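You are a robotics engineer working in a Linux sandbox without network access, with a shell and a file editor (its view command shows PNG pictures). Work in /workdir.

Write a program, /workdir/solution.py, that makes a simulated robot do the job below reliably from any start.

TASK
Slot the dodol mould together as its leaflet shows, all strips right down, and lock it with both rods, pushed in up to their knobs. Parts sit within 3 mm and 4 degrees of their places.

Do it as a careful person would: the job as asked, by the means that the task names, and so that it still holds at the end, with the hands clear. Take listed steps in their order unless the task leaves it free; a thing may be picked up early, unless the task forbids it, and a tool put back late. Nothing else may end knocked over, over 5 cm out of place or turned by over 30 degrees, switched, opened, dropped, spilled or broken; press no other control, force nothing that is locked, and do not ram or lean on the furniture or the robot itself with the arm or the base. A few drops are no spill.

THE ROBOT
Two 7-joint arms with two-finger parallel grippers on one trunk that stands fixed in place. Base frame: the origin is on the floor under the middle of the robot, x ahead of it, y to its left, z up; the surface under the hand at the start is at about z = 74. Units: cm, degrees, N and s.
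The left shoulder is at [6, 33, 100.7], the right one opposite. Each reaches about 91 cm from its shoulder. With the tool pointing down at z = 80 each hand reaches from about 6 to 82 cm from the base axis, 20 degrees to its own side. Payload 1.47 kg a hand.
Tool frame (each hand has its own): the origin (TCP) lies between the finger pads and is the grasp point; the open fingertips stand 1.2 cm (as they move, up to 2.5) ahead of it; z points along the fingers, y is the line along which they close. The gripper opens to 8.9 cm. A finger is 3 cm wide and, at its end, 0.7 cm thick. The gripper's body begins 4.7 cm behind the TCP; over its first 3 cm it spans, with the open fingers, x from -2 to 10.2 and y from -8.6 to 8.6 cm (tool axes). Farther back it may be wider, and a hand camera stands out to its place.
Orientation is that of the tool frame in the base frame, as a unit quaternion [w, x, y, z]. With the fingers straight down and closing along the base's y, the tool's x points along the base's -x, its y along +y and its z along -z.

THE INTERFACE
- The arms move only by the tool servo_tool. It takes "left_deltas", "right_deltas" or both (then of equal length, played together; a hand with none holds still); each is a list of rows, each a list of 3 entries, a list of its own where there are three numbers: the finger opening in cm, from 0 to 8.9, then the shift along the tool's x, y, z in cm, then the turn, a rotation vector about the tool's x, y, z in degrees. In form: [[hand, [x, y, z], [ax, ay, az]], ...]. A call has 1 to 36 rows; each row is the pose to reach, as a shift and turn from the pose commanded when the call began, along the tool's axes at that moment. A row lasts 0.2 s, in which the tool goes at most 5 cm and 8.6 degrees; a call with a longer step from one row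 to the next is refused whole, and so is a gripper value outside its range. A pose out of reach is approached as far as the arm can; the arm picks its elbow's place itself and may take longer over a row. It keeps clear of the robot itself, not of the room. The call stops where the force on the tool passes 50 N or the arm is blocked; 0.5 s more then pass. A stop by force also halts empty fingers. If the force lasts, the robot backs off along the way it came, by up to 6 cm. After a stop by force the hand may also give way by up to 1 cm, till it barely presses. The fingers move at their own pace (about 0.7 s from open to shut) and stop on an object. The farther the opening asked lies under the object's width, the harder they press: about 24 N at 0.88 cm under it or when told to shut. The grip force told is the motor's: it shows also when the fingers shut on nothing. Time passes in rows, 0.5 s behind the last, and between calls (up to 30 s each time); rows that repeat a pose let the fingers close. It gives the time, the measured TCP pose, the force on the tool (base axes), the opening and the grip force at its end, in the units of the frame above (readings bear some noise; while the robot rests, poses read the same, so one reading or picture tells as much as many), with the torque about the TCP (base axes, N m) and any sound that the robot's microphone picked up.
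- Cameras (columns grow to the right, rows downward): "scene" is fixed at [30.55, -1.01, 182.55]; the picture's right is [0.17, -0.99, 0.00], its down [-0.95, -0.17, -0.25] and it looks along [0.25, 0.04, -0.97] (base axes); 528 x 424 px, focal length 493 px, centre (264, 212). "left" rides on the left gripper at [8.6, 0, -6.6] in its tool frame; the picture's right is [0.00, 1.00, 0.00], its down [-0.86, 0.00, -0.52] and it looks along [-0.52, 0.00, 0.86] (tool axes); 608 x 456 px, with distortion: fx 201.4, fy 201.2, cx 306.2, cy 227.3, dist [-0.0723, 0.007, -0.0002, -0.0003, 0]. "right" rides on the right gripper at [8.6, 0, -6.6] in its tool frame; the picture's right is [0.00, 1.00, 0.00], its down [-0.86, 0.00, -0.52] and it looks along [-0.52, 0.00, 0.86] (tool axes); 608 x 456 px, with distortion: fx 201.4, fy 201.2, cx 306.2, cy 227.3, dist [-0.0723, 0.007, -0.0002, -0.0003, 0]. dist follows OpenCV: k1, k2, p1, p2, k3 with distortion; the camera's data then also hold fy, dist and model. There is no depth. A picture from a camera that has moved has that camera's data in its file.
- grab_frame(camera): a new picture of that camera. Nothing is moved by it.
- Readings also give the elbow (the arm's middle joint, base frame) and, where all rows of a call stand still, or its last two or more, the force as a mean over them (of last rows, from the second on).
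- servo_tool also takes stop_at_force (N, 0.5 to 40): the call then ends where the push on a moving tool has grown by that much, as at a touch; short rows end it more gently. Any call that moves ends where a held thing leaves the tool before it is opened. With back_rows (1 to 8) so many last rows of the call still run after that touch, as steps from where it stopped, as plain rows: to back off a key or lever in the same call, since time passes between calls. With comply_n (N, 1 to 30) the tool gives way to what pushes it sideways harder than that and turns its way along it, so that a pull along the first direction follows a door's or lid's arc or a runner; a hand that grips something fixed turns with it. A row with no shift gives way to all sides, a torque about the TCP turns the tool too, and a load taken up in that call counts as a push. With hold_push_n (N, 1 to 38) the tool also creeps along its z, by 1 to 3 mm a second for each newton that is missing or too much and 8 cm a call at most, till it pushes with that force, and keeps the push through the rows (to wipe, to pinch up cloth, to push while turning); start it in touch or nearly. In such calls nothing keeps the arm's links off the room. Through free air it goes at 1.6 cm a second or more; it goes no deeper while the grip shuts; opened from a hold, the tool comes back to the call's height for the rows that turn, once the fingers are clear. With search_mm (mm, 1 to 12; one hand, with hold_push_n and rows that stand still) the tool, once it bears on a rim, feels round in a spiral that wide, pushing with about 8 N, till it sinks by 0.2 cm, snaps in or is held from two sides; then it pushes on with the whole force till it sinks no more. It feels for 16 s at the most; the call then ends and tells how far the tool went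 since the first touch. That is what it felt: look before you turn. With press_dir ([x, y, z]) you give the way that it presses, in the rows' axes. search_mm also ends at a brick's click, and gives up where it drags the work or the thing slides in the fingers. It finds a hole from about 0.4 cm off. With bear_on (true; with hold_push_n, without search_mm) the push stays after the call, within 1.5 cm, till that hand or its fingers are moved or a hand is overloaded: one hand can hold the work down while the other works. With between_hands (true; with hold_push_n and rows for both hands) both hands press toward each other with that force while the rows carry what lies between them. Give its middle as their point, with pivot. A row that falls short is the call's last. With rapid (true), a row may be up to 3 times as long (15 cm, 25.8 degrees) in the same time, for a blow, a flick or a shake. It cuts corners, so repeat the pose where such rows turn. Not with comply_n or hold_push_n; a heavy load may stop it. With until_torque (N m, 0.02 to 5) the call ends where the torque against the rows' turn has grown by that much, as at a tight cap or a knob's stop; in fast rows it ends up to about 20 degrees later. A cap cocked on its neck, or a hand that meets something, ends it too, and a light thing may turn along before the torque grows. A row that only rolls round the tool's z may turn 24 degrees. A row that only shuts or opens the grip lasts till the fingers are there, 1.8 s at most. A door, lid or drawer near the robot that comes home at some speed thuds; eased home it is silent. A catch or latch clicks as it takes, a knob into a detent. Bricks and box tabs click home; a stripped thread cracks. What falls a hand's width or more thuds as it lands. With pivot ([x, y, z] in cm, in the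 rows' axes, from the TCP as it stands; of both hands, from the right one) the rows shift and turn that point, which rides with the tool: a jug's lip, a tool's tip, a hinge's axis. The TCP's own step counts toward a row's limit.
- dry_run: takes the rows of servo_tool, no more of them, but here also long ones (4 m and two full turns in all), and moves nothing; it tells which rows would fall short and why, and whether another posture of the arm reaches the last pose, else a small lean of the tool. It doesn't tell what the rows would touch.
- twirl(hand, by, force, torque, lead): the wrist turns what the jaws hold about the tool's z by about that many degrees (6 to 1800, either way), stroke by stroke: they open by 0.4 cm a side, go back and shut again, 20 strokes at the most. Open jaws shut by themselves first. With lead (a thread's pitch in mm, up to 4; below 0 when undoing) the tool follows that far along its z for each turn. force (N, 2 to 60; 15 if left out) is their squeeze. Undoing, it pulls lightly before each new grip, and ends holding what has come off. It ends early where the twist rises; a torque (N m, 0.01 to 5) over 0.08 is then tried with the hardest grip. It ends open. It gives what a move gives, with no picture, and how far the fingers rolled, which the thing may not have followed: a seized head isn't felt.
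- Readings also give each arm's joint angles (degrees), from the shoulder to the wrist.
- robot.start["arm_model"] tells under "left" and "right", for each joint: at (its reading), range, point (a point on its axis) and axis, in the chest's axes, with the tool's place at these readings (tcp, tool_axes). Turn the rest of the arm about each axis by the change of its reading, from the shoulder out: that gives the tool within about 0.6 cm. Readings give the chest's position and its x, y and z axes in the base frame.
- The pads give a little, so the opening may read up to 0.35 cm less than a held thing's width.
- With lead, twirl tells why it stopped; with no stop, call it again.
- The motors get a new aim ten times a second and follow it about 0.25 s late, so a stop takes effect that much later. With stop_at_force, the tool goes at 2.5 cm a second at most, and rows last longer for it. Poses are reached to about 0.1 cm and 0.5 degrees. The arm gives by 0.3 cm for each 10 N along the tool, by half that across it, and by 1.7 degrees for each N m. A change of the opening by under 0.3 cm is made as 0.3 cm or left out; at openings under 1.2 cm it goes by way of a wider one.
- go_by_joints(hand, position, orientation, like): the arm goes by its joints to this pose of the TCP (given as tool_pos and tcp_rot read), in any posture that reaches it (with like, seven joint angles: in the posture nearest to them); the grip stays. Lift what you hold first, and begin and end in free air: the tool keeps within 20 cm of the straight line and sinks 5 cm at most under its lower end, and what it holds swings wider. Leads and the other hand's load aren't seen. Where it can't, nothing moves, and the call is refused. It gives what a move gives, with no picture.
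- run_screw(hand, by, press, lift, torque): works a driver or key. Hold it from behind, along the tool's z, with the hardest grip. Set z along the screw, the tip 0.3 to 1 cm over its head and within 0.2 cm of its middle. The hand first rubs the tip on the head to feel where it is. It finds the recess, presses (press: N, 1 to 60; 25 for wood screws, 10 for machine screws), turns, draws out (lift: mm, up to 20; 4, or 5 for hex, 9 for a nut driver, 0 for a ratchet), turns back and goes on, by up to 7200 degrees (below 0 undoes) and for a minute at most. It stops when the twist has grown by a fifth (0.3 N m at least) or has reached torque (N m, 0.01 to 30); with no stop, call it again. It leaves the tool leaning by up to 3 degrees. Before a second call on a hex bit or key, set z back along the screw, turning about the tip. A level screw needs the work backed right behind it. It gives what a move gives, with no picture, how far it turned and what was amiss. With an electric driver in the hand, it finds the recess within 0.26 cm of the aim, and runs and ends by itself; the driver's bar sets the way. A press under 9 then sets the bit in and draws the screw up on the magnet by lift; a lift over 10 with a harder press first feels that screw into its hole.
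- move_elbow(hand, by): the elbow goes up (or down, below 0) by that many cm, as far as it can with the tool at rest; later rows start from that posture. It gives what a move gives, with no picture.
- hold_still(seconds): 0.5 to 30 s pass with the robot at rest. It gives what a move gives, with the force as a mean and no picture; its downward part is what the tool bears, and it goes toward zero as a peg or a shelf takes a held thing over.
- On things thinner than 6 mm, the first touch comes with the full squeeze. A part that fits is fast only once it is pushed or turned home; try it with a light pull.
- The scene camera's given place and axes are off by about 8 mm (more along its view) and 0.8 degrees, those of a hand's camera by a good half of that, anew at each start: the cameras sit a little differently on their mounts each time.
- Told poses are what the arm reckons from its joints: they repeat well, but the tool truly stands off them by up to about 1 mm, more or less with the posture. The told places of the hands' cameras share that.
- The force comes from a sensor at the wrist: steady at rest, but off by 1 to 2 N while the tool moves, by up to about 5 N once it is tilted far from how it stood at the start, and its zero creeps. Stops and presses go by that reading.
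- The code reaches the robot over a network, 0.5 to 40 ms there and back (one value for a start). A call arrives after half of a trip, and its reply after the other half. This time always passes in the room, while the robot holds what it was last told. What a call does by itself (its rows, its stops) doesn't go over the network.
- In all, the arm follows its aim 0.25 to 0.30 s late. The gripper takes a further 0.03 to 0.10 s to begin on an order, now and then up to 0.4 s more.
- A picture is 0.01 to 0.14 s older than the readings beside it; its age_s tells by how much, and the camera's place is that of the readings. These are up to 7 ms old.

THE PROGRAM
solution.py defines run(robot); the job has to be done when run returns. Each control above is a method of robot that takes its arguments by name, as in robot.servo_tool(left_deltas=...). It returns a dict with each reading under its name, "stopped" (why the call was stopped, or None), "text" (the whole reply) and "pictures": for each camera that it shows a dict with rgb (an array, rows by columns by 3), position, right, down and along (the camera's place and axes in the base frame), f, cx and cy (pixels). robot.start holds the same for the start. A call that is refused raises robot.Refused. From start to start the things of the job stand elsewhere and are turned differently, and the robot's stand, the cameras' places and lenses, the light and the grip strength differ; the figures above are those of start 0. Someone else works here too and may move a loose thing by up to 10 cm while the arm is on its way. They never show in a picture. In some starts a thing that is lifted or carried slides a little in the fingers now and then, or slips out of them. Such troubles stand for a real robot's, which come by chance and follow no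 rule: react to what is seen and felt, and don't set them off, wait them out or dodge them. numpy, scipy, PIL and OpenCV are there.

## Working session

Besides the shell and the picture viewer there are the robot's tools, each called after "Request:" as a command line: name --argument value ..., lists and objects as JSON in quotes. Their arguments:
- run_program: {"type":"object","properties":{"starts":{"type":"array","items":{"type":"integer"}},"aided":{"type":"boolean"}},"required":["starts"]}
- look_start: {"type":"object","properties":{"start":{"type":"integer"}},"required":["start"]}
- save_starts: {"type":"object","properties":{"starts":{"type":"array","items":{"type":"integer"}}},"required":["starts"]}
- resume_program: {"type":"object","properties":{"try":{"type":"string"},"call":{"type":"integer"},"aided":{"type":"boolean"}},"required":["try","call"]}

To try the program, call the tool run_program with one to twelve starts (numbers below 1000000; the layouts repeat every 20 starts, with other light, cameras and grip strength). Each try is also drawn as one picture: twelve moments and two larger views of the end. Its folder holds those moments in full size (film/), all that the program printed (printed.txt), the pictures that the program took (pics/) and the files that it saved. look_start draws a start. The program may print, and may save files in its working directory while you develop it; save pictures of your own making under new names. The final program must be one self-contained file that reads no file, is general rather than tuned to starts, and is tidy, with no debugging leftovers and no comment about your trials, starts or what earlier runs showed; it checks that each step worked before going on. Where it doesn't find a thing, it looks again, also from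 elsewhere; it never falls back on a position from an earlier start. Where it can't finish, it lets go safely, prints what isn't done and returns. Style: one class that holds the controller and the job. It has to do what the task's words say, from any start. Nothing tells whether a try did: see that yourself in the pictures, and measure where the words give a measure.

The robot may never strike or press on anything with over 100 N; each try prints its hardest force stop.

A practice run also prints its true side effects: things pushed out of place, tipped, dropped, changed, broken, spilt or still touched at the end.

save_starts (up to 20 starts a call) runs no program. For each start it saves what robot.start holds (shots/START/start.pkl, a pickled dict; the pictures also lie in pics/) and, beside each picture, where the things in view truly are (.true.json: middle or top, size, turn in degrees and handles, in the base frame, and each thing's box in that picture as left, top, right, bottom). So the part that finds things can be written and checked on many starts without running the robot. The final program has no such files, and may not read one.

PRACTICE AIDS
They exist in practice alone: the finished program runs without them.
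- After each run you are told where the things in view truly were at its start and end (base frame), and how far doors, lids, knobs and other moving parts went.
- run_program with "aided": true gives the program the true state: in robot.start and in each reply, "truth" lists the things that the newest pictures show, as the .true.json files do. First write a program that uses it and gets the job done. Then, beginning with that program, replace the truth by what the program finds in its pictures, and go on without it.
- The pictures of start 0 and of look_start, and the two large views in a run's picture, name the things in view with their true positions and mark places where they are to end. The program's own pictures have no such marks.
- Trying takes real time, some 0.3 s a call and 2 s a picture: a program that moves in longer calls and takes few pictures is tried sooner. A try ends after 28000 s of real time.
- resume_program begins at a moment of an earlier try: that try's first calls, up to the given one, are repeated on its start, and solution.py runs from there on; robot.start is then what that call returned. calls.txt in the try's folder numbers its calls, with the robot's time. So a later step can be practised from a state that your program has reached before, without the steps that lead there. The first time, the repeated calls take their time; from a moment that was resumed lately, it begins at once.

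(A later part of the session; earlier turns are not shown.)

```bash
cd /workdir && cat src/a_head.py
```

```text
"""Slot the dodol mould together in the leaflet's order and lock it with both rods.

Lengths are in cm, angles in degrees, and poses are 4 x 4 matrices in the robot's base frame.
Things are found by their colour and then measured by fitting their edges in the hand cameras'
pictures. One hand carries a part while the other watches it from the side.
"""
from itertools import islice, product

import cv2
import numpy as np
from scipy.ndimage import grey_dilation
from scipy.optimize import least_squares
from scipy.spatial.transform import Rotation

# The robot.
HANDS = ("left", "right")
OTHER = {"left": "right", "right": "left"}
SIDE = {"left": 1, "right": -1}
SHOULDER = {"left": np.array([6, 33, 100.7]), "right": np.array([6, -33, 100.7])}
UPPER_ARM, FOREARM, FOREARM_KINK, WRIST_OFFSET, WRIST_TO_TCP = 29.8, 35.1, 0.22, 7.6, 24.7
ARM_RADIUS = 6.5
WIDE_OPEN, FINGERTIP, FINGER_HALF_WIDTH = 8.9, 2.5, 1.5
TABLE, SAFE_HEIGHT, UP = 74.0, 83.0, np.array([0, 0, 1.0])

# The mould, in the base's own frame: x across, y toward the capped posts, z up from the table.
FLOOR, COMB_TOP, POST_TOP = 1.8, 3.6, 6.9
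POST_INNER, POST_OUTER, HOLE_HEIGHT = 11.92, 13.2, 5.75
LONG_WALL_AT, LONG_DIVIDER_AT, SHORT_WALL_AT, SHORT_DIVIDER_AT = 7.02, 2.255, 9.27, 4.51
WALL, DIVIDER, STRIP_HEIGHT, LONG, SHORT = 1.0, 0.5, 3.4, 23.1, 17.4
SLOT_PLAY, NOTCH_DEPTH, CHAMFER = 0.07, 1.74, 0.15
ROD, ROD_RADIUS, KNOB, KNOB_RADIUS = 28.1, 0.385, 2.2, 0.75

# How much wider than a part the fingers stand to take it, to let it go and to pass it on.
TAKING, LEAVING, PASSING = 1.6, 0.8, 3.0

# How far short of its place a part may sit and still count as right home.
HOME = 0.14

# The share of its edge points that a thing must show to count as seen.
SURE = 0.36
PLATE_OVER_TABLE = np.array([0.02, 0.1, 0.35])
GRID, LYING_HEIGHTS = 0.3, np.arange(0.5, 7.5, 0.8)


class Setback(Exception):
    """A step did not work out."""


class Record:
    """A few named values."""

    def __init__(self, **values):
        vars(self).update(values)


# ---------------------------------------------------------------- poses

def shift(x=0.0, y=0.0, z=0.0):
    pose = np.eye(4)
    pose[:3, 3] = x, y, z
    return pose


def twist(step):
    """The pose made of a shift and a rotation vector."""
    pose = shift(*step[:3])
    pose[:3, :3] = Rotation.from_rotvec(step[3:], degrees=True).as_matrix()
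    return pose


def untwist(pose):
    return np.r_[pose[:3, 3], Rotation.from_matrix(pose[:3, :3]).as_rotvec(degrees=True)]


def turn(x=0.0, y=0.0, z=0.0):
    return twist(np.array([0, 0, 0, x, y, z], float))


def inv(pose):
    return np.linalg.inv(pose)


def carry(pose, points):
    return np.asarray(points) @ pose[:3, :3].T + pose[:3, 3]


def unit(vectors):
    return vectors / np.maximum(np.linalg.norm(vectors, axis=-1, keepdims=True), 1e-9)


def bearing(vector):
    return np.degrees(np.arctan2(vector[1], vector[0]))


def wrap(angle):
    return (angle + 180) % 360 - 180


def pointing(heading, lean):
    """A hand that points down, its camera toward `heading`, its wrist leaning back from there."""
    return turn(z=heading) @ turn(y=-lean) @ turn(x=180)


CAMERA = shift(8.6, 0, -6.6) @ turn(y=-31.2) @ turn(z=90)


def dot(a, b):
    return np.sum(a * b, axis=-1, keepdims=True)


def forearm_frame(wrist):
    """For a wrist's place from its shoulder, elbow up: the elbow, and the forearm's three axes."""
    reach, ahead = np.sqrt(dot(wrist, wrist)), unit(wrist * [1, 1, 0])
    fold = np.clip((FOREARM ** 2 + reach ** 2 - UPPER_ARM ** 2) / (2 * FOREARM * reach), -1, 1)
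    rise = np.arcsin(wrist[..., 2:] / reach) - np.arccos(fold)
    along, beside = ahead * np.cos(rise - FOREARM_KINK) + UP * np.sin(rise - FOREARM_KINK), np.cross(UP, ahead)
    return wrist - FOREARM * (ahead * np.cos(rise) + UP * np.sin(rise)), along, beside, np.cross(beside, along)


def posture(hand, tools):
    """The arm, elbow up, for one or many poses of its hand: its reach and its wrist's angles."""
    axis = tools[..., :3, 2]
    flange = tools[..., :3, 3] - WRIST_TO_TCP * axis - SHOULDER[hand]
    along = unit(flange * [1, 1, 0])
    for _ in range(4):
        outward = unit(along - dot(along, axis) * axis)
        wrist = flange - WRIST_OFFSET * outward
        elbow, along, beside, under = forearm_frame(wrist)
    bend, swing, roll = np.degrees([
        np.arccos(np.clip(dot(along, axis), -1, 1)), np.arctan2(dot(beside, axis), dot(under, axis)),
        np.arctan2(dot(outward, tools[..., :3, 1]), dot(outward, tools[..., :3, 0]))])[..., 0]
    return Record(reach=np.linalg.norm(wrist, axis=-1), bend=bend, swing=swing, roll=roll,
                  wrist=wrist + SHOULDER[hand], elbow=elbow + SHOULDER[hand])


def tool_pose(hand, wrist, bend, swing, roll):
    """The hand's pose for a posture of its arm."""
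    _, along, beside, under = forearm_frame(wrist - SHOULDER[hand])
    pose = shift(*wrist)
    pose[:3, :3] = np.column_stack([-under, -beside, along])
    return pose @ turn(z=swing) @ turn(y=-bend) @ shift(WRIST_OFFSET, 0, WRIST_TO_TCP) @ turn(z=-roll)


def comfort(hand, tools):
    """Near 1 where the arm takes a pose with ease, falling to 0 at the limits that it keeps to."""
    arm = posture(hand, tools)
    return np.min([(UPPER_ARM + FOREARM - 0.7 - arm.reach) / 7, (arm.reach - 22) / 5, (arm.bend - 8) / 30,
                   (100 - np.abs(arm.swing)) / 35, (150 - np.abs(arm.roll)) / 40,
                   np.ones_like(arm.reach)], axis=0) * (1 - np.abs(arm.roll) / 600)


# ---------------------------------------------------------------- shapes

def span(*ranges):
    """A box, as its lowest and its highest corner."""
    return np.sort(np.array(ranges, float), axis=1).T


def corners(boxes):
    return np.array([corner for box in boxes for corner in product(*np.transpose(box))])


def extruded(profile, ends, axis=1):
    """The edges of a profile that is drawn out along x or y."""
    def point(across, height, end):
        return (end, across, height) if axis == 0 else (across, end, height)
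    edges = []
    for here, there in zip(profile, profile[1:] + profile[:1]):
        edges += [(point(*here, end), point(*there, end)) for end in ends]
        edges.append([point(*here, end) for end in ends])
    return edges


def box_edges(box):
    (x0, y0, z0), (x1, y1, z1) = box
    return extruded([(x0, z0), (x1, z0), (x1, z1), (x0, z1)], (y0, y1))


def comb(length, slots, bottom, floor, top, thickness):
    """The outline and the teeth of a bar with chamfered slots, given as (place, width)."""
    outline, teeth, start = [(-length / 2, bottom), (-length / 2, top)], [], -length / 2
    for place, width in sorted(slots):
        low, high = place - (width + SLOT_PLAY) / 2, place + (width + SLOT_PLAY) / 2
        outline += [(low - CHAMFER, top), (low, top - CHAMFER), (low, floor),
                    (high, floor), (high, top - CHAMFER), (high + CHAMFER, top)]
        teeth.append(span((start, low), thickness, (floor, top)))
        start = high
    teeth.append(span((start, length / 2), thickness, (floor, top)))
    return outline + [(length / 2, top), (length / 2, bottom)], teeth


def make_shape(name, edges, boxes, pattern, heights, colour=None, density=0, **more):
    """A thing's solid boxes, with points spread along its edges.

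    Its pattern tells how it looks from above: for each colour, weighted patches (weight, x range,
    y range) that should or should not show it. They are sought at the heights given.
    """
    points, tangents = [], []
    for start, end in np.array(edges, float).reshape(-1, 2, 3):
        length = np.linalg.norm(end - start)
        if length > 0.25:
            count = int(max(1.6 * np.sqrt(length), density * length) + 0.5)
            points += [start + (end - start) * (k + 0.5) / count for k in range(count)]
            tangents += [(end - start) / length] * count
    return Record(name=name, points=np.array(points), tangents=np.array(tangents),
                  boxes=np.array(boxes), pattern=pattern, heights=heights, colour=colour, **more)


LONG_SLOTS = [(side * place, width) for side in (-1, 1)
              for place, width in ((LONG_WALL_AT, WALL), (LONG_DIVIDER_AT, DIVIDER))]
SHORT_SLOTS = [(0, DIVIDER)] + [(side * place, width) for side in (-1, 1) for place, width
                                in ((SHORT_WALL_AT, WALL), (SHORT_DIVIDER_AT, DIVIDER))]


def skin(boxes):
    """Points spread over the faces of some boxes, with their normals and the areas they stand for."""
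    points, normals, areas = [], [], []
    for (low, high), normal in product(boxes, np.vstack([np.eye(3), -np.eye(3)])):
        size = np.where(normal == 0, high - low, 1)
        counts = np.maximum(np.round(size / [0.4, 1, 0.8]) * (normal == 0), 1).astype(int)
        for cell in np.ndindex(*counts):
            share = np.where(normal == 0, np.add(cell, 0.5) / counts, normal > 0)
            points.append(low + (high - low) * share + 0.02 * normal)
            normals.append(normal)
            areas.append(np.prod(size / counts))
    return np.array(points), np.array(normals), np.array(areas)


def strip_shape(name, length, width):
    """x runs along a strip and z is up: long ones are notched on top, short ones below."""
    half, faces = STRIP_HEIGHT / 2, (-width / 2, width / 2)
    slots, up = (SHORT_SLOTS, 1) if length == LONG else (LONG_SLOTS, -1)
    outline, teeth = comb(length, slots, -half, half - NOTCH_DEPTH, half, faces)
    boxes = np.sort(np.multiply(teeth + [span((-length / 2, length / 2), faces, (-half, half - NOTCH_DEPTH))],
                                [1, 1, up]), axis=1)
    colour, ends = "brown" if width == WALL else "white", (-length / 2, length / 2)
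    patches = [(1, ends, faces), (-0.35, ends, (-2.8, -2)), (-0.35, ends, (2, 2.8)),
               (-0.2, (ends[0] - 2.5, ends[0] - 0.5), faces), (-0.2, (ends[1] + 0.5, ends[1] + 2.5), faces)]
    return make_shape(name, extruded([(x, up * z) for x, z in outline], faces), boxes, {colour: patches},
                      LYING_HEIGHTS, colour, 0.9, length=length, width=width, skin=skin(boxes))


def base_shape():
    boxes = [span((-9.47, 9.47), (-14, 14), (0.35, FLOOR))]
    edges = box_edges(boxes[0])
    for end in (-1, 1):
        depth = (end * 10.51, end * 11.6)
        outline, teeth = comb(18.02, LONG_SLOTS, FLOOR, FLOOR, COMB_TOP, depth)
        bar = [(11.6, FLOOR), (13.42, FLOOR), (13.42, 3.81), (11.9, 3.81), (11.6, COMB_TOP)]
        edges += extruded(outline, depth) + extruded([(end * y, z) for y, z in bar], (-9, 9), 0)
        boxes += teeth + [span((-9, 9), (end * 11.6, end * 13.42), (FLOOR, COMB_TOP)),
                          span((-9, 9), (end * 11.9, end * 13.42), (FLOOR, 3.81))]
        for x in (-LONG_WALL_AT, LONG_WALL_AT):
            outer = 13.5 if end > 0 else -POST_OUTER
            boxes.append(span((x - 1.09, x + 1.09), (end * POST_INNER, outer), (3.81, POST_TOP)))
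            edges += box_edges(boxes[-1])
            rim = [(x + 0.51 * np.cos(a), HOLE_HEIGHT + 0.51 * np.sin(a))
                   for a in np.linspace(0, 2 * np.pi, 12)]
            for y in [POST_INNER] if end > 0 else [-POST_INNER, outer]:
                edges += [((a[0], y, a[1]), (b[0], y, b[1])) for a, b in zip(rim, rim[1:])]
    bars = [(0.5, (-9, 9), (-13.4, -10.5)), (0.5, (-9, 9), (10.5, 13.4)), (-0.5, (-9, 9), (-9, 9))]
    return make_shape("base", edges, boxes, {"brown": bars, "tan": [(0.3, (-9, 9), (-9, 9))]}, [2.8])


def board_shape(name, depth, bar_at):
    boxes = [span((-depth / 2, depth / 2), (-12.5, 12.5), (0, 0.62))]
    boxes += [span((x - 0.5, x + 0.5), (-12, 12), (0.62, 2.2)) for x in (-bar_at, bar_at)]
    patches = [(3, (-depth / 2, depth / 2), (-12.5, 12.5)), (-2.2, (-depth / 2 - 2, depth / 2 + 2), (-14.5, 14.5))]
    return make_shape(name, [edge for box in boxes for edge in box_edges(box)], boxes, {"tan": patches}, [0.6])


def rod_shape():
    """x runs from the knob to the tip. A rod's outline depends on the view: see rod_outline."""
    boxes = [span((-ROD / 2, KNOB - ROD / 2), *[(-KNOB_RADIUS, KNOB_RADIUS)] * 2),
             span((KNOB - ROD / 2, ROD / 2), *[(-ROD_RADIUS, ROD_RADIUS)] * 2)]
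    shaft, knob = boxes[1][:, 0], boxes[0][:, 0]
    pattern = {"yellow": [(0.7, shaft, (-0.3, 0.3)), (-0.3, shaft, (-1.6, -0.9)), (-0.3, shaft, (0.9, 1.6))],
               "red": [(0.8, knob, (-0.6, 0.6))]}
    return make_shape("rod", [], boxes, pattern, LYING_HEIGHTS, "yellow", length=ROD, width=2 * ROD_RADIUS,
                      skin=skin([span(shaft, (-0.15, 0.15), (-0.15, 0.15))]))


def rod_outline(eye):
    """Points and tangents of a rod's outline as it is seen from `eye`, in the rod's frame."""
    axis, toward = np.array([1.0, 0, 0]), unit(eye * [0, 1, 1])
    beside = np.cross(axis, toward)
    points, tangents = [], []
    for first, last, count, radius in ((KNOB + 0.8, ROD - 0.8, 30, ROD_RADIUS),
                                       (0.5, KNOB - 0.4, 5, KNOB_RADIUS)):
        near = min(radius / np.hypot(*eye[1:]), 1.0)
        for x, side in product(np.linspace(first, last, count) - ROD / 2, (-1, 1)):
            points.append(x * axis + radius * (near * toward + side * np.sqrt(1 - near ** 2) * beside))
            tangents.append(axis)
    for x, outward in ((0.05 - ROD / 2, -1), (KNOB - 0.05 - ROD / 2, 1)):
        facing = (eye[0] - x) * outward > 0
        for angle in np.radians([-55, -40, -25, -10, 10, 25, 40, 55]):
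            if not (facing and outward > 0):
                radial = np.cos(angle) * toward * (-1 if facing else 1) + np.sin(angle) * beside
                points.append(x * axis + (KNOB_RADIUS - 0.1) * radial)
                tangents.append(np.cross(axis, radial))
    points += [ROD / 2 * axis + aside * beside for aside in (-0.08, 0, 0.08)]
    return np.array(points), np.array(tangents + [beside] * 3)


def hand_boxes(gap):
    """The gripper with its camera, in the tool's frame. The finger's tips come first."""
    tip = np.interp(gap, [3.4, 5, 7, WIDE_OPEN], [FINGERTIP, 2.3, 1.9, 1.22])
    wide = (-FINGER_HALF_WIDTH, FINGER_HALF_WIDTH)
    boxes = [span(wide, (side * gap / 2, side * (gap / 2 + thick)), (tip - near, tip - far))
             for thick, near, far in ((0.68, 0, 0.9), (1.25, 0.9, 3.9), (1.8, 3.9, 4.8),
                                      (3.2, 4.8, 5.6), (4.9, 5.6, 9)) for side in (-1, 1)]
    return np.array(boxes + [span((-2.8, 2.8), (-5.2, 5.2), (-4.1, -7)),
                             span((-6.5, 4), (-5.2, 5.2), (-7, -20)),
                             span((6.9, 10.3), (-1.7, 1.7), (-4.7, -10))])


def clearance(pose_a, boxes_a, pose_b, boxes_b):
    """For each box of the first set, the least gap to the second; below zero they overlap."""
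    axes_a, axes_b = pose_a[:3, :3].T, pose_b[:3, :3].T
    crossed = np.cross(axes_a[:, None], axes_b[None]).reshape(9, 3)
    axes = np.vstack([axes_a, axes_b, unit(crossed[np.linalg.norm(crossed, axis=1) > 0.02])]).T
    middle_a, middle_b = (carry(pose, boxes.mean(1)) @ axes
                          for pose, boxes in ((pose_a, boxes_a), (pose_b, boxes_b)))
    half_a = (boxes_a[:, 1] - boxes_a[:, 0]) / 2 @ np.abs(axes_a @ axes)
    half_b = (boxes_b[:, 1] - boxes_b[:, 0]) / 2 @ np.abs(axes_b @ axes)
    return (np.abs(middle_a[:, None] - middle_b) - half_a[:, None] - half_b).max(2).min(1)


def distance(points, pose, boxes):
    """The least distance from some points to some boxes."""
    points = carry(inv(pose), points)[:, None]
    return np.linalg.norm(points - np.clip(points, boxes[:, 0], boxes[:, 1]), axis=2).min()


def hidden(eye, points, pose, boxes, margin):
    """Which points lie behind the boxes, grown by a margin, as they are seen from `eye`."""
    local = inv(pose)
    points = carry(local, points).astype(np.float32)[:, None]
    ray = carry(local, eye).astype(np.float32) - points
    ray[np.abs(ray) < 1e-6] = 1e-6
    low, high = (boxes[:, 0] - margin - points) / ray, (boxes[:, 1] + margin - points) / ray
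    enters, leaves = np.minimum(low, high).max(2), np.maximum(low, high).min(2)
    return ((enters < leaves) & (leaves > 0) & (enters < 1)).any(1)


BASE, LOCKING_ROD = base_shape(), rod_shape()
LONG_WALL, LONG_DIVIDER = strip_shape("long wall", LONG, WALL), strip_shape("long divider", LONG, DIVIDER)
SHORT_WALL, SHORT_DIVIDER = strip_shape("short wall", SHORT, WALL), strip_shape("short divider", SHORT, DIVIDER)
BOARDS = board_shape("rod board", 30, 7.0), board_shape("strip board", 22, 4.5)
```

```bash
cd /workdir && cat src/b_vision.py
```

```text
# ---------------------------------------------------------------- seeing

def camera_pose(picture):
    pose = np.eye(4)
    pose[:3] = np.column_stack([picture[key] for key in ("right", "down", "along", "position")])
    return pose


class View:
    """A hand camera's picture, with the camera's pose and the hands that stand in its way."""

    def __init__(self, picture, hand, mount, hands):
        self.hand, self.hands, self.lens, self.told = hand, hands, picture, camera_pose(picture)
        self.pose = self.told @ mount
        self.image = cv2.GaussianBlur(picture["rgb"].astype(np.float32), (0, 0), 0.6)
        self.colours = {}

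    def shade(self, points):
        """The typical colour at these points, as redness, yellowness and brightness."""
        points = points[self.sees(points)]
        return np.median(shades(sample(self.image, self.project(points)[0][None])[0]), axis=0)

    def sort_colours(self, plate):
        """Tell how much each pixel looks like each material, given the shade of the base's plate."""
        red, yellow, bright = np.moveaxis(shades(self.image) - plate.astype(np.float32), -1, 0)
        self.colours = {
            "brown": ramp(red - 0.3 * np.minimum(yellow, 0.1), 0.06, 0.11) * ramp(red, 0.48, 0.36) * ramp(bright, 0, -0.2),
            "red": ramp(red, 0.28, 0.45) * ramp(yellow - red, -0.15, -0.3),
            "white": ramp(yellow + red, -0.13, -0.22) * ramp(bright, -0.55, -0.15),
            "yellow": ramp(yellow - red, 0.03, 0.12) * ramp(bright, -1.0, -0.6),
            "tan": ramp(yellow, -0.13, -0.07) * ramp(red, 0.12, 0.06) * ramp(bright, -0.7, -0.4)}

    def project(self, points):
        """The pixels of these points, and which of them lie in the picture."""
        x, y, z = np.moveaxis(carry(inv(self.pose), points), -1, 0)
        depth = np.maximum(z, np.hypot(x, y) / 2.8)
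        x, y = x / depth, y / depth
        k1, k2, p1, p2, k3 = self.lens["dist"]
        r = x * x + y * y
        scale = 1 + r * (k1 + r * (k2 + r * k3))
        u = (x * scale + 2 * p1 * x * y + p2 * (r + 2 * x * x)) * self.lens["f"] + self.lens["cx"]
        v = (y * scale + 2 * p2 * x * y + p1 * (r + 2 * y * y)) * self.lens["fy"] + self.lens["cy"]
        height, width = self.image.shape[:2]
        return np.stack([u, v], -1), (z > 1) & (u > 4) & (v > 4) & (u < width - 5) & (v < height - 5)

    def sees(self, points, things=()):
        """Which of these points are in the picture and not behind a hand or one of the things."""
        seen = self.project(points)[1]
        for pose, boxes, margin in self.hands + [(t.pose, t.shape.boxes, -0.03) for t in things]:
            seen[seen] = ~hidden(self.pose[:3, 3], points[seen], pose, boxes, margin)
        return seen

    def uncovered(self, things):
        """A mask that is 0 where the picture shows a hand or one of the things."""
        mask = np.ones(self.image.shape[:2], np.float32)
        for pose, boxes, margin in self.hands + [(t.pose, t.shape.boxes, 0.2) for t in things]:
            for low, high in boxes + [[-margin], [margin]]:
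                axis = np.argmax(high - low)
                rims = corners([(low, np.where(np.arange(3) == axis, low, high))])
                steps = np.linspace(0, high - low, int(max(high - low) / 3) + 2) * np.eye(3)[axis]
                pixels, inside = self.project(carry(pose, rims + steps[:, None]))
                for k in np.flatnonzero(inside[:-1].any(1) | inside[1:].any(1)):
                    hull = cv2.convexHull(pixels[k:k + 2].reshape(-1, 2).round().astype(np.int32))
                    cv2.fillConvexPoly(mask, hull, 0)
        return mask


def ramp(values, zero, one):
    return np.clip((values - zero) / (one - zero), 0, 1)


def shades(rgb):
    red, green, blue = np.moveaxis(np.log(rgb + 4), -1, 0)
    return np.stack([red - green, green - blue, green], -1)


def sample(image, pixels, how=cv2.INTER_LINEAR):
    return cv2.remap(image, pixels.astype(np.float32), None, how, borderMode=cv2.BORDER_REPLICATE)


def edge_probes(shape, pose, view, things, searching):
    """For each visible edge point: how it moves with the pose, and the edges that lie across it."""
    eye = carry(inv(pose), view.pose[:3, 3])
    points, tangents = rod_outline(eye) if shape is LOCKING_ROD else (shape.points, shape.tangents)
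    seen = view.sees(carry(pose, points), things)
    if shape is not LOCKING_ROD:
        seen &= ~hidden(eye, points + 0.4 * unit(eye - points), np.eye(4), shape.boxes, 0.025)
    points, tangents = points[seen], tangents[seen]
    pixels = view.project(carry(pose, points))[0]
    flow = (view.project(carry(pose, points[:, None] + 0.01 * np.eye(3)))[0] - pixels[:, None]) / 0.01
    along = np.einsum("ni,nij->nj", tangents, flow)
    clear = np.linalg.norm(along, axis=1) > 2.5
    if clear.sum() < 6:
        return None
    points, pixels, flow, along = points[clear], pixels[clear], flow[clear], unit(along[clear])
    across = along[:, ::-1] * [1, -1]
    by_shift = np.einsum("nij,nj->ni", flow, across)
    slopes = np.hstack([by_shift, np.radians(np.cross(points, by_shift))])

    offsets = np.arange(-49, 50) / 2 if searching else np.arange(-9, 10) / 2
    lines = pixels[:, None] + offsets[:, None] * across[:, None]
    before, middle, after = (sample(view.image, lines + step * along[:, None], cv2.INTER_CUBIC)
                             for step in (-1.2, 0, 1.2))
    profile = (before + middle + after) / 3
    rise = np.linalg.norm(profile[:, 2:] - profile[:, :-2], axis=2)
    slant = np.linalg.norm(after - before, axis=2)[:, 1:-1] / 2.4
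    strength = rise ** 2 / (rise ** 2 + 4 * slant ** 2 + 25)
    if searching and shape.colour:
        match = grey_dilation(sample(view.colours[shape.colour], lines)[:, 1:-1], size=(1, 9))
        strength *= 0.5 + 0.5 * match
    left, right = np.roll(rise, 1, 1), np.roll(rise, -1, 1)
    strength *= (rise >= left) & (rise > right)
    strength[:, [0, -1]] = 0
    places = offsets[1:-1] + 0.25 * np.clip((left - right) / np.minimum(left - 2 * rise + right, -1e-6), -1, 1)
    return slopes, strength, places


def search_step(slopes, strength, start, spread, rng):
    """The change of pose that puts the most points on edges: many random tries climb uphill."""
    chosen = rng.permutation(len(slopes))[:400]
    slopes, strength = slopes[chosen].astype(np.float32), strength[chosen]
    width, rows = strength.shape[1], np.arange(len(chosen)) * strength.shape[1]

    def scores(steps):
        places = np.clip(2 * steps.astype(np.float32) @ slopes.T + width / 2, 0, width - 1).astype(np.int32)
        return 300 * field[rows + places].mean(-1) - 0.5 * np.sum(((steps + start) / spread) ** 2, -1)

    steps = rng.normal(size=(5000, 6)) * spread * rng.uniform(0.3, 1.3, (5000, 1)) - start
    steps[0] = 0
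    for blur, kept in ((1.6, 100), (1.2, 60), (1.0, 40), (0.8, 25), (0.6, 12)):
        bell = -0.5 * (np.arange(-10, 11)[None] / 2 / blur) ** 2
        field = np.exp(grey_dilation(np.log(strength + 0.02), structure=bell)).ravel()
        steps = steps[np.argsort(-scores(steps))[:kept]]
        stride = np.linalg.cholesky(inv(3 * slopes.T @ slopes / len(slopes) / blur ** 2 + np.diag(4 / spread ** 2)))
        for _ in range(2):
            sizes = rng.uniform(0.3, 1.5, (kept, 12, 1)) * (np.arange(12) > 0)[:, None]
            tries = steps[:, None] + sizes * rng.normal(size=(kept, 12, 6)) @ stride.T
            steps = tries[np.arange(kept), scores(tries).argmax(1)]
    return steps[scores(steps).argmax()]


def fit(shape, guess, views, spread, things=(), searches=2):
    """Move a shape from a guessed pose until its edges lie on those in the pictures.

    `spread` is how far off the guess may be, along and about the shape's own axes. The result
    tells the pose, the number of edge points in sight, and the share of them that found an edge.
    """
    pose, spread, rng = guess, np.array(spread, float), np.random.default_rng(0)
    prior = np.diag(1 / spread ** 2)
    for stage in range(searches + 2):
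        probes = [edge_probes(shape, pose, view, things, stage < searches) for view in views]
        if not any(probes):
            return Record(pose=guess, count=0, share=0.0, information=prior)
        slopes, strength, places = map(np.vstack, zip(*filter(None, probes)))
        start, step, rows = untwist(inv(guess) @ pose), np.zeros(6), np.arange(len(slopes))
        if stage < searches:
            step = search_step(slopes, strength, start, spread, rng)
        for tolerance in (1.0, 0.8, 0.6, 0.6):
            misses = places - (slopes @ step)[:, None]
            merit = strength * np.exp(-0.5 * (misses / tolerance / 1.3) ** 2)
            miss, weight = misses[rows, merit.argmax(1)], merit.max(1)
            information = slopes.T @ (slopes * weight[:, None]) / 0.7 ** 2 + prior
            step = step + np.linalg.solve(information, slopes.T @ (weight * miss) / 0.7 ** 2 - prior @ (start + step))
        pose = pose @ twist(step)
    return Record(pose=pose, count=len(weight), share=weight.mean(), information=information)


def calibrate(views, base):
    """From several views of the base: its pose, and how each camera truly sits on its hand."""
    sightings = []
    for view in views:
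        found = fit(BASE, base, [view], [0.8, 0.8, 0.7, 0.8, 0.8, 1.5])
        if found.count > 100 and found.share > SURE:
            doubt = inv(found.information) + np.diag(np.repeat([0.04, 0.08], 3) ** 2)
            sightings.append((view, inv(found.pose) @ view.pose, np.linalg.cholesky(inv(doubt)).T))
    if any(sum(view.hand == hand for view, _, _ in sightings) < 3 for hand in HANDS):
        raise Setback("the cameras did not see the base well enough")

    def unpack(steps):
        return base @ twist(steps[:6]), dict(zip(HANDS, map(twist, steps[6:].reshape(2, 6))))

    def misfits(steps):
        pose, mounts = unpack(steps)
        return np.concatenate([steps / np.r_[3, 3, 0.1, 0.1, 0.1, 3, [0.5] * 12]] + [
            weights @ untwist(seen @ inv(view.told @ mounts[view.hand]) @ pose)
            for view, seen, weights in sightings])
    return unpack(least_squares(misfits, np.zeros(18), loss="soft_l1", f_scale=2).x)


def colour_volume(views, colour, grid, known):
    """How well the pictures agree on a colour at each point of a grid, known things left out."""
    total, weight = 0, 0.25
    for view in views:
        pixels, inside = view.project(grid)
        pixels = pixels.reshape(-1, grid.shape[2], 2)
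        free = sample(view.uncovered([t for t in known if colour in t.shape.pattern]), pixels)
        worth = free.reshape(inside.shape) * inside * (25 / np.linalg.norm(grid - view.pose[:3, 3], axis=-1)) ** 2
        total, weight = total + worth * sample(view.colours[colour], pixels).reshape(inside.shape), weight + worth
    return (total / weight).astype(np.float32)


def likely_places(shape, views, middle, known):
    """Level poses at which a shape's pattern of colours fits the table best, the best first."""
    xs, ys = middle[0] + np.arange(-33, 27, GRID), middle[1] + np.arange(-66, 66, GRID)
    heights = middle[2] + np.array(shape.heights)
    grid = np.stack(np.meshgrid(heights, xs, ys, indexing="ij"), -1)[..., [1, 2, 0]]
    volumes = {colour: colour_volume(views, colour, grid, known) for colour in shape.pattern}
    maps = {colour: volume.max(0) ** 2 for colour, volume in volumes.items()}
    offsets = np.stack(np.meshgrid(*[np.arange(-70, 71) * GRID] * 2, [0], indexing="ij"), -1)[:, :, 0]
    headings, scores = np.arange(0, 360 if shape is LOCKING_ROD else 180, 2.5), []
    for heading in headings:
        x, y = np.moveaxis(carry(turn(z=-heading), offsets), -1, 0)[:2]
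        score = 0
        for colour, patches in shape.pattern.items():
            kernel = 0
            for weight, (x0, x1), (y0, y1) in patches:
                patch = ramp(np.minimum(x - x0, x1 - x), -GRID / 2, GRID / 2) * ramp(
                    np.minimum(y - y0, y1 - y), -GRID / 2, GRID / 2)
                kernel = kernel + weight * patch / patch.sum()
            score = score + cv2.filter2D(maps[colour], -1, kernel.astype(np.float32), borderType=cv2.BORDER_CONSTANT)
        scores.append(score)
    best, heading_at = np.max(scores, 0), headings[np.argmax(scores, 0)]
    while best.max() > 0.15:
        cell = np.unravel_index(best.argmax(), best.shape)
        pose = shift(xs[cell[0]], ys[cell[1]]) @ turn(z=heading_at[cell])
        x, y = np.moveaxis(carry(inv(pose), grid[0]), -1, 0)[:2]
        best[(np.abs(x) < 8) & (np.abs(y) < 1.8)] = 0
        on_line = (np.abs(x) < 8.5) & (np.abs(y) < 0.4)
        columns = next(iter(volumes.values()))[:, on_line] ** 4 + 1e-9
        slope, level = np.polyfit(x[on_line], heights @ columns / columns.sum(0), 1, w=columns.max(0) ** 0.25)
        yield pose @ shift(z=level) @ turn(y=-np.degrees(np.arctan(slope)))


def postures(shape, place):
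    """The ways in which a shape may lie at a place, each with the doubt that is left about it."""
    if shape.colour is None:
        level = shift(*place[:2, 3], TABLE) @ turn(z=bearing(place[:, 0]))
        slack = 0.5 if shape is BASE else 0.05
        return [(level @ turn(z=angle), [1.2, 1.2, slack, slack, slack, 2.5]) for angle in (0, 90)]
    if shape is LOCKING_ROD:
        return [(place, [0.7, 0.4, 0.8, 0.01, 3, 1.5])]
    sinks = {"white": (1.4, 0.2), "brown": (0.2, 1.0)}[shape.colour]
    return [(shift(z=-sinks[quarter % 2]) @ place @ turn(x=90 * quarter), [0.9, 0.6, 0.6, 12, 2.5, 2.5])
            for quarter in range(4)]


def colour_support(shape, pose, views, things):
    """How much of a part's surface is in sight, and the share of that which shows its colour."""
    points, normals, areas = shape.skin
    if shape.colour == "white":
        areas = areas * (normals @ pose[2, :3] > 0.6)
    seen_area = good_area = 1e-6
    for view in views:
        eye = carry(inv(pose), view.pose[:3, 3])
        facing = dot(normals, unit(eye - points))[:, 0] * areas
        seen = (facing > 0) & view.sees(carry(pose, points), things)
        if shape is not LOCKING_ROD:
            seen &= ~hidden(eye, points, np.eye(4), shape.boxes, 0)
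        if seen.any():
            pixels = view.project(carry(pose, points[seen]))[0]
            seen_area += facing[seen].sum()
            good_area += facing[seen] @ sample(view.colours[shape.colour], pixels[None])[0]
    return seen_area, good_area / seen_area


def measure(shape, guess, views, spread, things=(), searches=2):
    """Fit a shape, and judge by its edges and its colour whether it is really there."""
    found = fit(shape, guess, views, spread, things, searches)
    area, coloured = colour_support(shape, found.pose, views, things) if shape.colour else (1, 1)
    found.shape, found.merit = shape, area * (coloured - 0.5) * found.share ** 2
    found.sure = found.count > 22 * min(len(views), 2) and found.share > SURE and coloured > 0.55
    found.coloured = coloured
    return found


def remeasure(part, views, things):
    """Measure a part near its known pose; a strip also on the chance that it lies quite level."""
    if part.shape is LOCKING_ROD:
        upright = 0.15 if len(views) < 4 else 1
        spread = 0.3 * np.where(np.abs(part.pose[2, :3]) > 0.7, upright, 1)
        return measure(part.shape, part.pose, views, [*spread, 0.01, upright, 1], things)
    roll = np.degrees(np.arctan2(part.pose[2, 1], part.pose[2, 2]))
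    level = shift(*part.pose[:3, 3]) @ turn(z=bearing(part.pose[:, 0])) @ turn(x=90 * round(roll / 90))
    tries = [measure(part.shape, part.pose, views, [0.4, 0.3, 0.3, 6, 1.5, 1.5], things),
             measure(part.shape, level, views, [0.4, 0.3, 0.3, 1, 0.7, 0.7], things)]
    return max(tries, key=lambda one: one.share)


def overlap(one, other):
    """Whether two things would have to fill the same space."""
    cores = [np.array([[boxes[:, 0].min(0), boxes[:, 1].max(0)]]) for boxes in (one.shape.boxes, other.shape.boxes)]
    parallel = abs(one.pose[:3, 0] @ other.pose[:3, 0]) > 0.95
    return parallel and clearance(one.pose, cores[0], other.pose, cores[1])[0] < -0.25


def find(shapes, number, views, middle, known):
    """Search the table for a number of things of these shapes, which share their colours."""
    tries = [measure(shape, guess, views, spread, known, 3) for shape in shapes
             for place in islice(likely_places(shape, views, middle, known), number + 1)
             for guess, spread in postures(shape, place)]
    DEBUG(tries)  #DEV
    found = []
    for best in sorted(tries, key=lambda one: -one.merit):
        if best.sure and not any(overlap(best, other) for other in found):
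            found.append(best)
    return found[:number]
```

```bash
cd /workdir && cat src/c_plan.py
```

```text
# ---------------------------------------------------------------- planning

def ways_to_grip(shape):
    """A hand's poses in a part's frame, each with its cost and the width that it spans."""
    rod = shape is LOCKING_ROD
    if rod:
        sides = [(roll, 0, 2 * ROD_RADIUS, (0.8, 0.5, 0.25)) for roll in range(0, 360, 20)]
        spots = [0, 3, -3, 5, -5, 9.5, -9.5]
    else:
        sides = [(roll, STRIP_HEIGHT / 2, shape.width, (1.9, 1.4, 1.0)) for roll in (0, 180)]
        sides += [(roll, shape.width / 2, STRIP_HEIGHT, (shape.width + 0.7, shape.width - 0.12, 0.27))
                  for roll in (90, 270)]
        spots = [x for x in np.arange(-4, 5) * (LONG_WALL_AT + LONG_DIVIDER_AT) / 4
                 if abs(x) < shape.length / 2 - FINGER_HALF_WIDTH]
    ways = []
    for (roll, surface, width, depths), heading, lean in product(sides, (0, 180), (0, 12, 24, 36, 48, -15)):
        hand, rolled = pointing(heading, lean) @ shift(z=-FINGERTIP), turn(x=roll)
        ahead, sine = np.cos(np.radians(heading)), np.sin(np.radians(abs(lean)))
        for (rank, depth), x in product(enumerate(depths), spots):
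            if lean == 0 or depth > FINGER_HALF_WIDTH * sine:
                tip = x + ahead * (depth + FINGER_HALF_WIDTH * sine) * np.tan(np.radians(lean)) / 2
                ways.append((abs(x) / 7 + abs(lean) / 50 + rank / 2, width,
                             rolled @ shift(tip, 0, surface - depth) @ hand))
        if rod and heading == 0 and 0 <= lean <= 36:
            tip = KNOB - ROD / 2 - 0.3 - FINGER_HALF_WIDTH * np.cos(np.radians(lean))
            ways += [(2 + lean / 50 + rank, 2 * KNOB_RADIUS, rolled @ shift(tip, 0, -depth) @ hand)
                     for rank, depth in enumerate((1.1, 0.6))]
    costs, widths, grips = map(np.array, zip(*ways))
    return Record(costs=costs, widths=widths, grips=grips)


def seats():
    """Each part's shape and its pose on the base, in the leaflet's order."""
    middle = FLOOR + STRIP_HEIGHT / 2
    lengthways = [(LONG_WALL, LONG_WALL_AT), (LONG_WALL, -LONG_WALL_AT),
                  (LONG_DIVIDER, LONG_DIVIDER_AT), (LONG_DIVIDER, -LONG_DIVIDER_AT)]
    crossways = [(SHORT_WALL, SHORT_WALL_AT), (SHORT_WALL, -SHORT_WALL_AT), (SHORT_DIVIDER, SHORT_DIVIDER_AT),
                 (SHORT_DIVIDER, 0), (SHORT_DIVIDER, -SHORT_DIVIDER_AT)]
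    places = [(shape, shift(x, 0, middle) @ turn(z=90)) for shape, x in lengthways]
    places += [(shape, shift(0, y, middle)) for shape, y in crossways]
    places += [(LOCKING_ROD, shift(x, ROD / 2 - KNOB - POST_OUTER, HOLE_HEIGHT) @ turn(z=90))
               for x in (LONG_WALL_AT, -LONG_WALL_AT)]
    return [Record(shape=shape, seat=seat, pose=None) for shape, seat in places]


def alike(shape):
    """The turns that leave a part looking the same."""
    if shape is LOCKING_ROD:
        return np.array([turn(x=angle) for angle in range(0, 360, 10)])
    return np.array([turn(), turn(z=180)])


def way_in(shape):
    """Where a part starts on its way into its seat, as a shift in the seat's frame."""
    return shift(x=KNOB - ROD - 1.5) if shape is LOCKING_ROD else shift(z=POST_TOP - FLOOR + 0.8)


def ends(shape):
    return np.array([[-shape.length / 2, 0, 0], [shape.length / 2, 0, 0]])


def meeting_places(middle):
    """Poses over the table in which a part may go from one hand to the other."""
    turns = np.array([turn(z=yaw) @ turn(x=roll) for yaw in range(0, 360, 15) for roll in range(0, 360, 15)])
    return np.concatenate([shift(min(middle[0], 62) + ahead, middle[1] / 2, 92) @ turns for ahead in (0, -6)])


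def strain(hand, tools, later, steepest=50):
    """The cost of holding a hand in each of some poses, and then in others; endless where it cannot."""
    ease = np.minimum(comfort(hand, tools), comfort(hand, later))
    upright = -tools[..., 2, 2] > np.cos(np.radians(steepest))
    return np.where((ease > 0) & upright, 1 - ease + 2 * np.abs(tools[..., 2, 1]), np.inf)


def cheapest(costs):
    """The indices of the costs that are not endless, the lowest first."""
    return np.argsort(costs)[:np.isfinite(costs).sum()]


def arm_balls(hand, tool):
    """The middles of balls that cover an arm from its gripper to its elbow."""
    arm = posture(hand, tool)
    return np.vstack([carry(tool, [[0, 0, -18], [0, 0, -WRIST_TO_TCP]]), np.linspace(arm.wrist, arm.elbow, 4)])


def arms_gap(hand, solids, other_solids):
    """The gap between the two arms. Their solids, as (pose, boxes), begin with the grippers."""
    balls, other_balls = arm_balls(hand, solids[0][0]), arm_balls(OTHER[hand], other_solids[0][0])
    return min(np.linalg.norm(balls[:, None] - other_balls, axis=2).min() - 2 * ARM_RADIUS,
               *(distance(balls, *solid) - ARM_RADIUS for solid in other_solids),
               *(distance(other_balls, *solid) - ARM_RADIUS for solid in solids),
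               *(clearance(*mine, *theirs).min() for mine in solids for theirs in other_solids))


def glide(start, goal, stride=2.5):
    """Even steps on the straight way from one pose to another."""
    way = untwist(inv(start) @ goal)
    count = int(max(np.linalg.norm(way[:3]) / stride, np.linalg.norm(way[3:]) / 8)) + 1
    return [start @ twist(way * share) for share in np.arange(1, count + 1) / count]


def sweep(hand, start, goal, bulge):
    """Steps from one pose to another, in which the wrist's angles change evenly and its way bulges."""
    first, last = (np.r_[arm.wrist, arm.bend, arm.swing, arm.roll] for arm in (posture(hand, start), posture(hand, goal)))
    count, path = int(np.abs((last - first) / [3.5, 3.5, 3.5, 6, 6, 7]).max() + np.linalg.norm(bulge)) + 1, [start]
    for share in np.arange(1, count) / count:
        state = first + share * (last - first)
        path += glide(path[-1], tool_pose(hand, state[:3] + 4 * share * (1 - share) * np.array(bulge), *state[3:]), 4.6)
    return path[1:] + glide(path[-1], goal, 4.6)


def patch(pose, half_x, half_y, height):
    """A grid of points on a level rectangle."""
    return carry(pose, list(product(np.linspace(-half_x, half_x, 15), np.linspace(-half_y, half_y, 15), [height])))
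```

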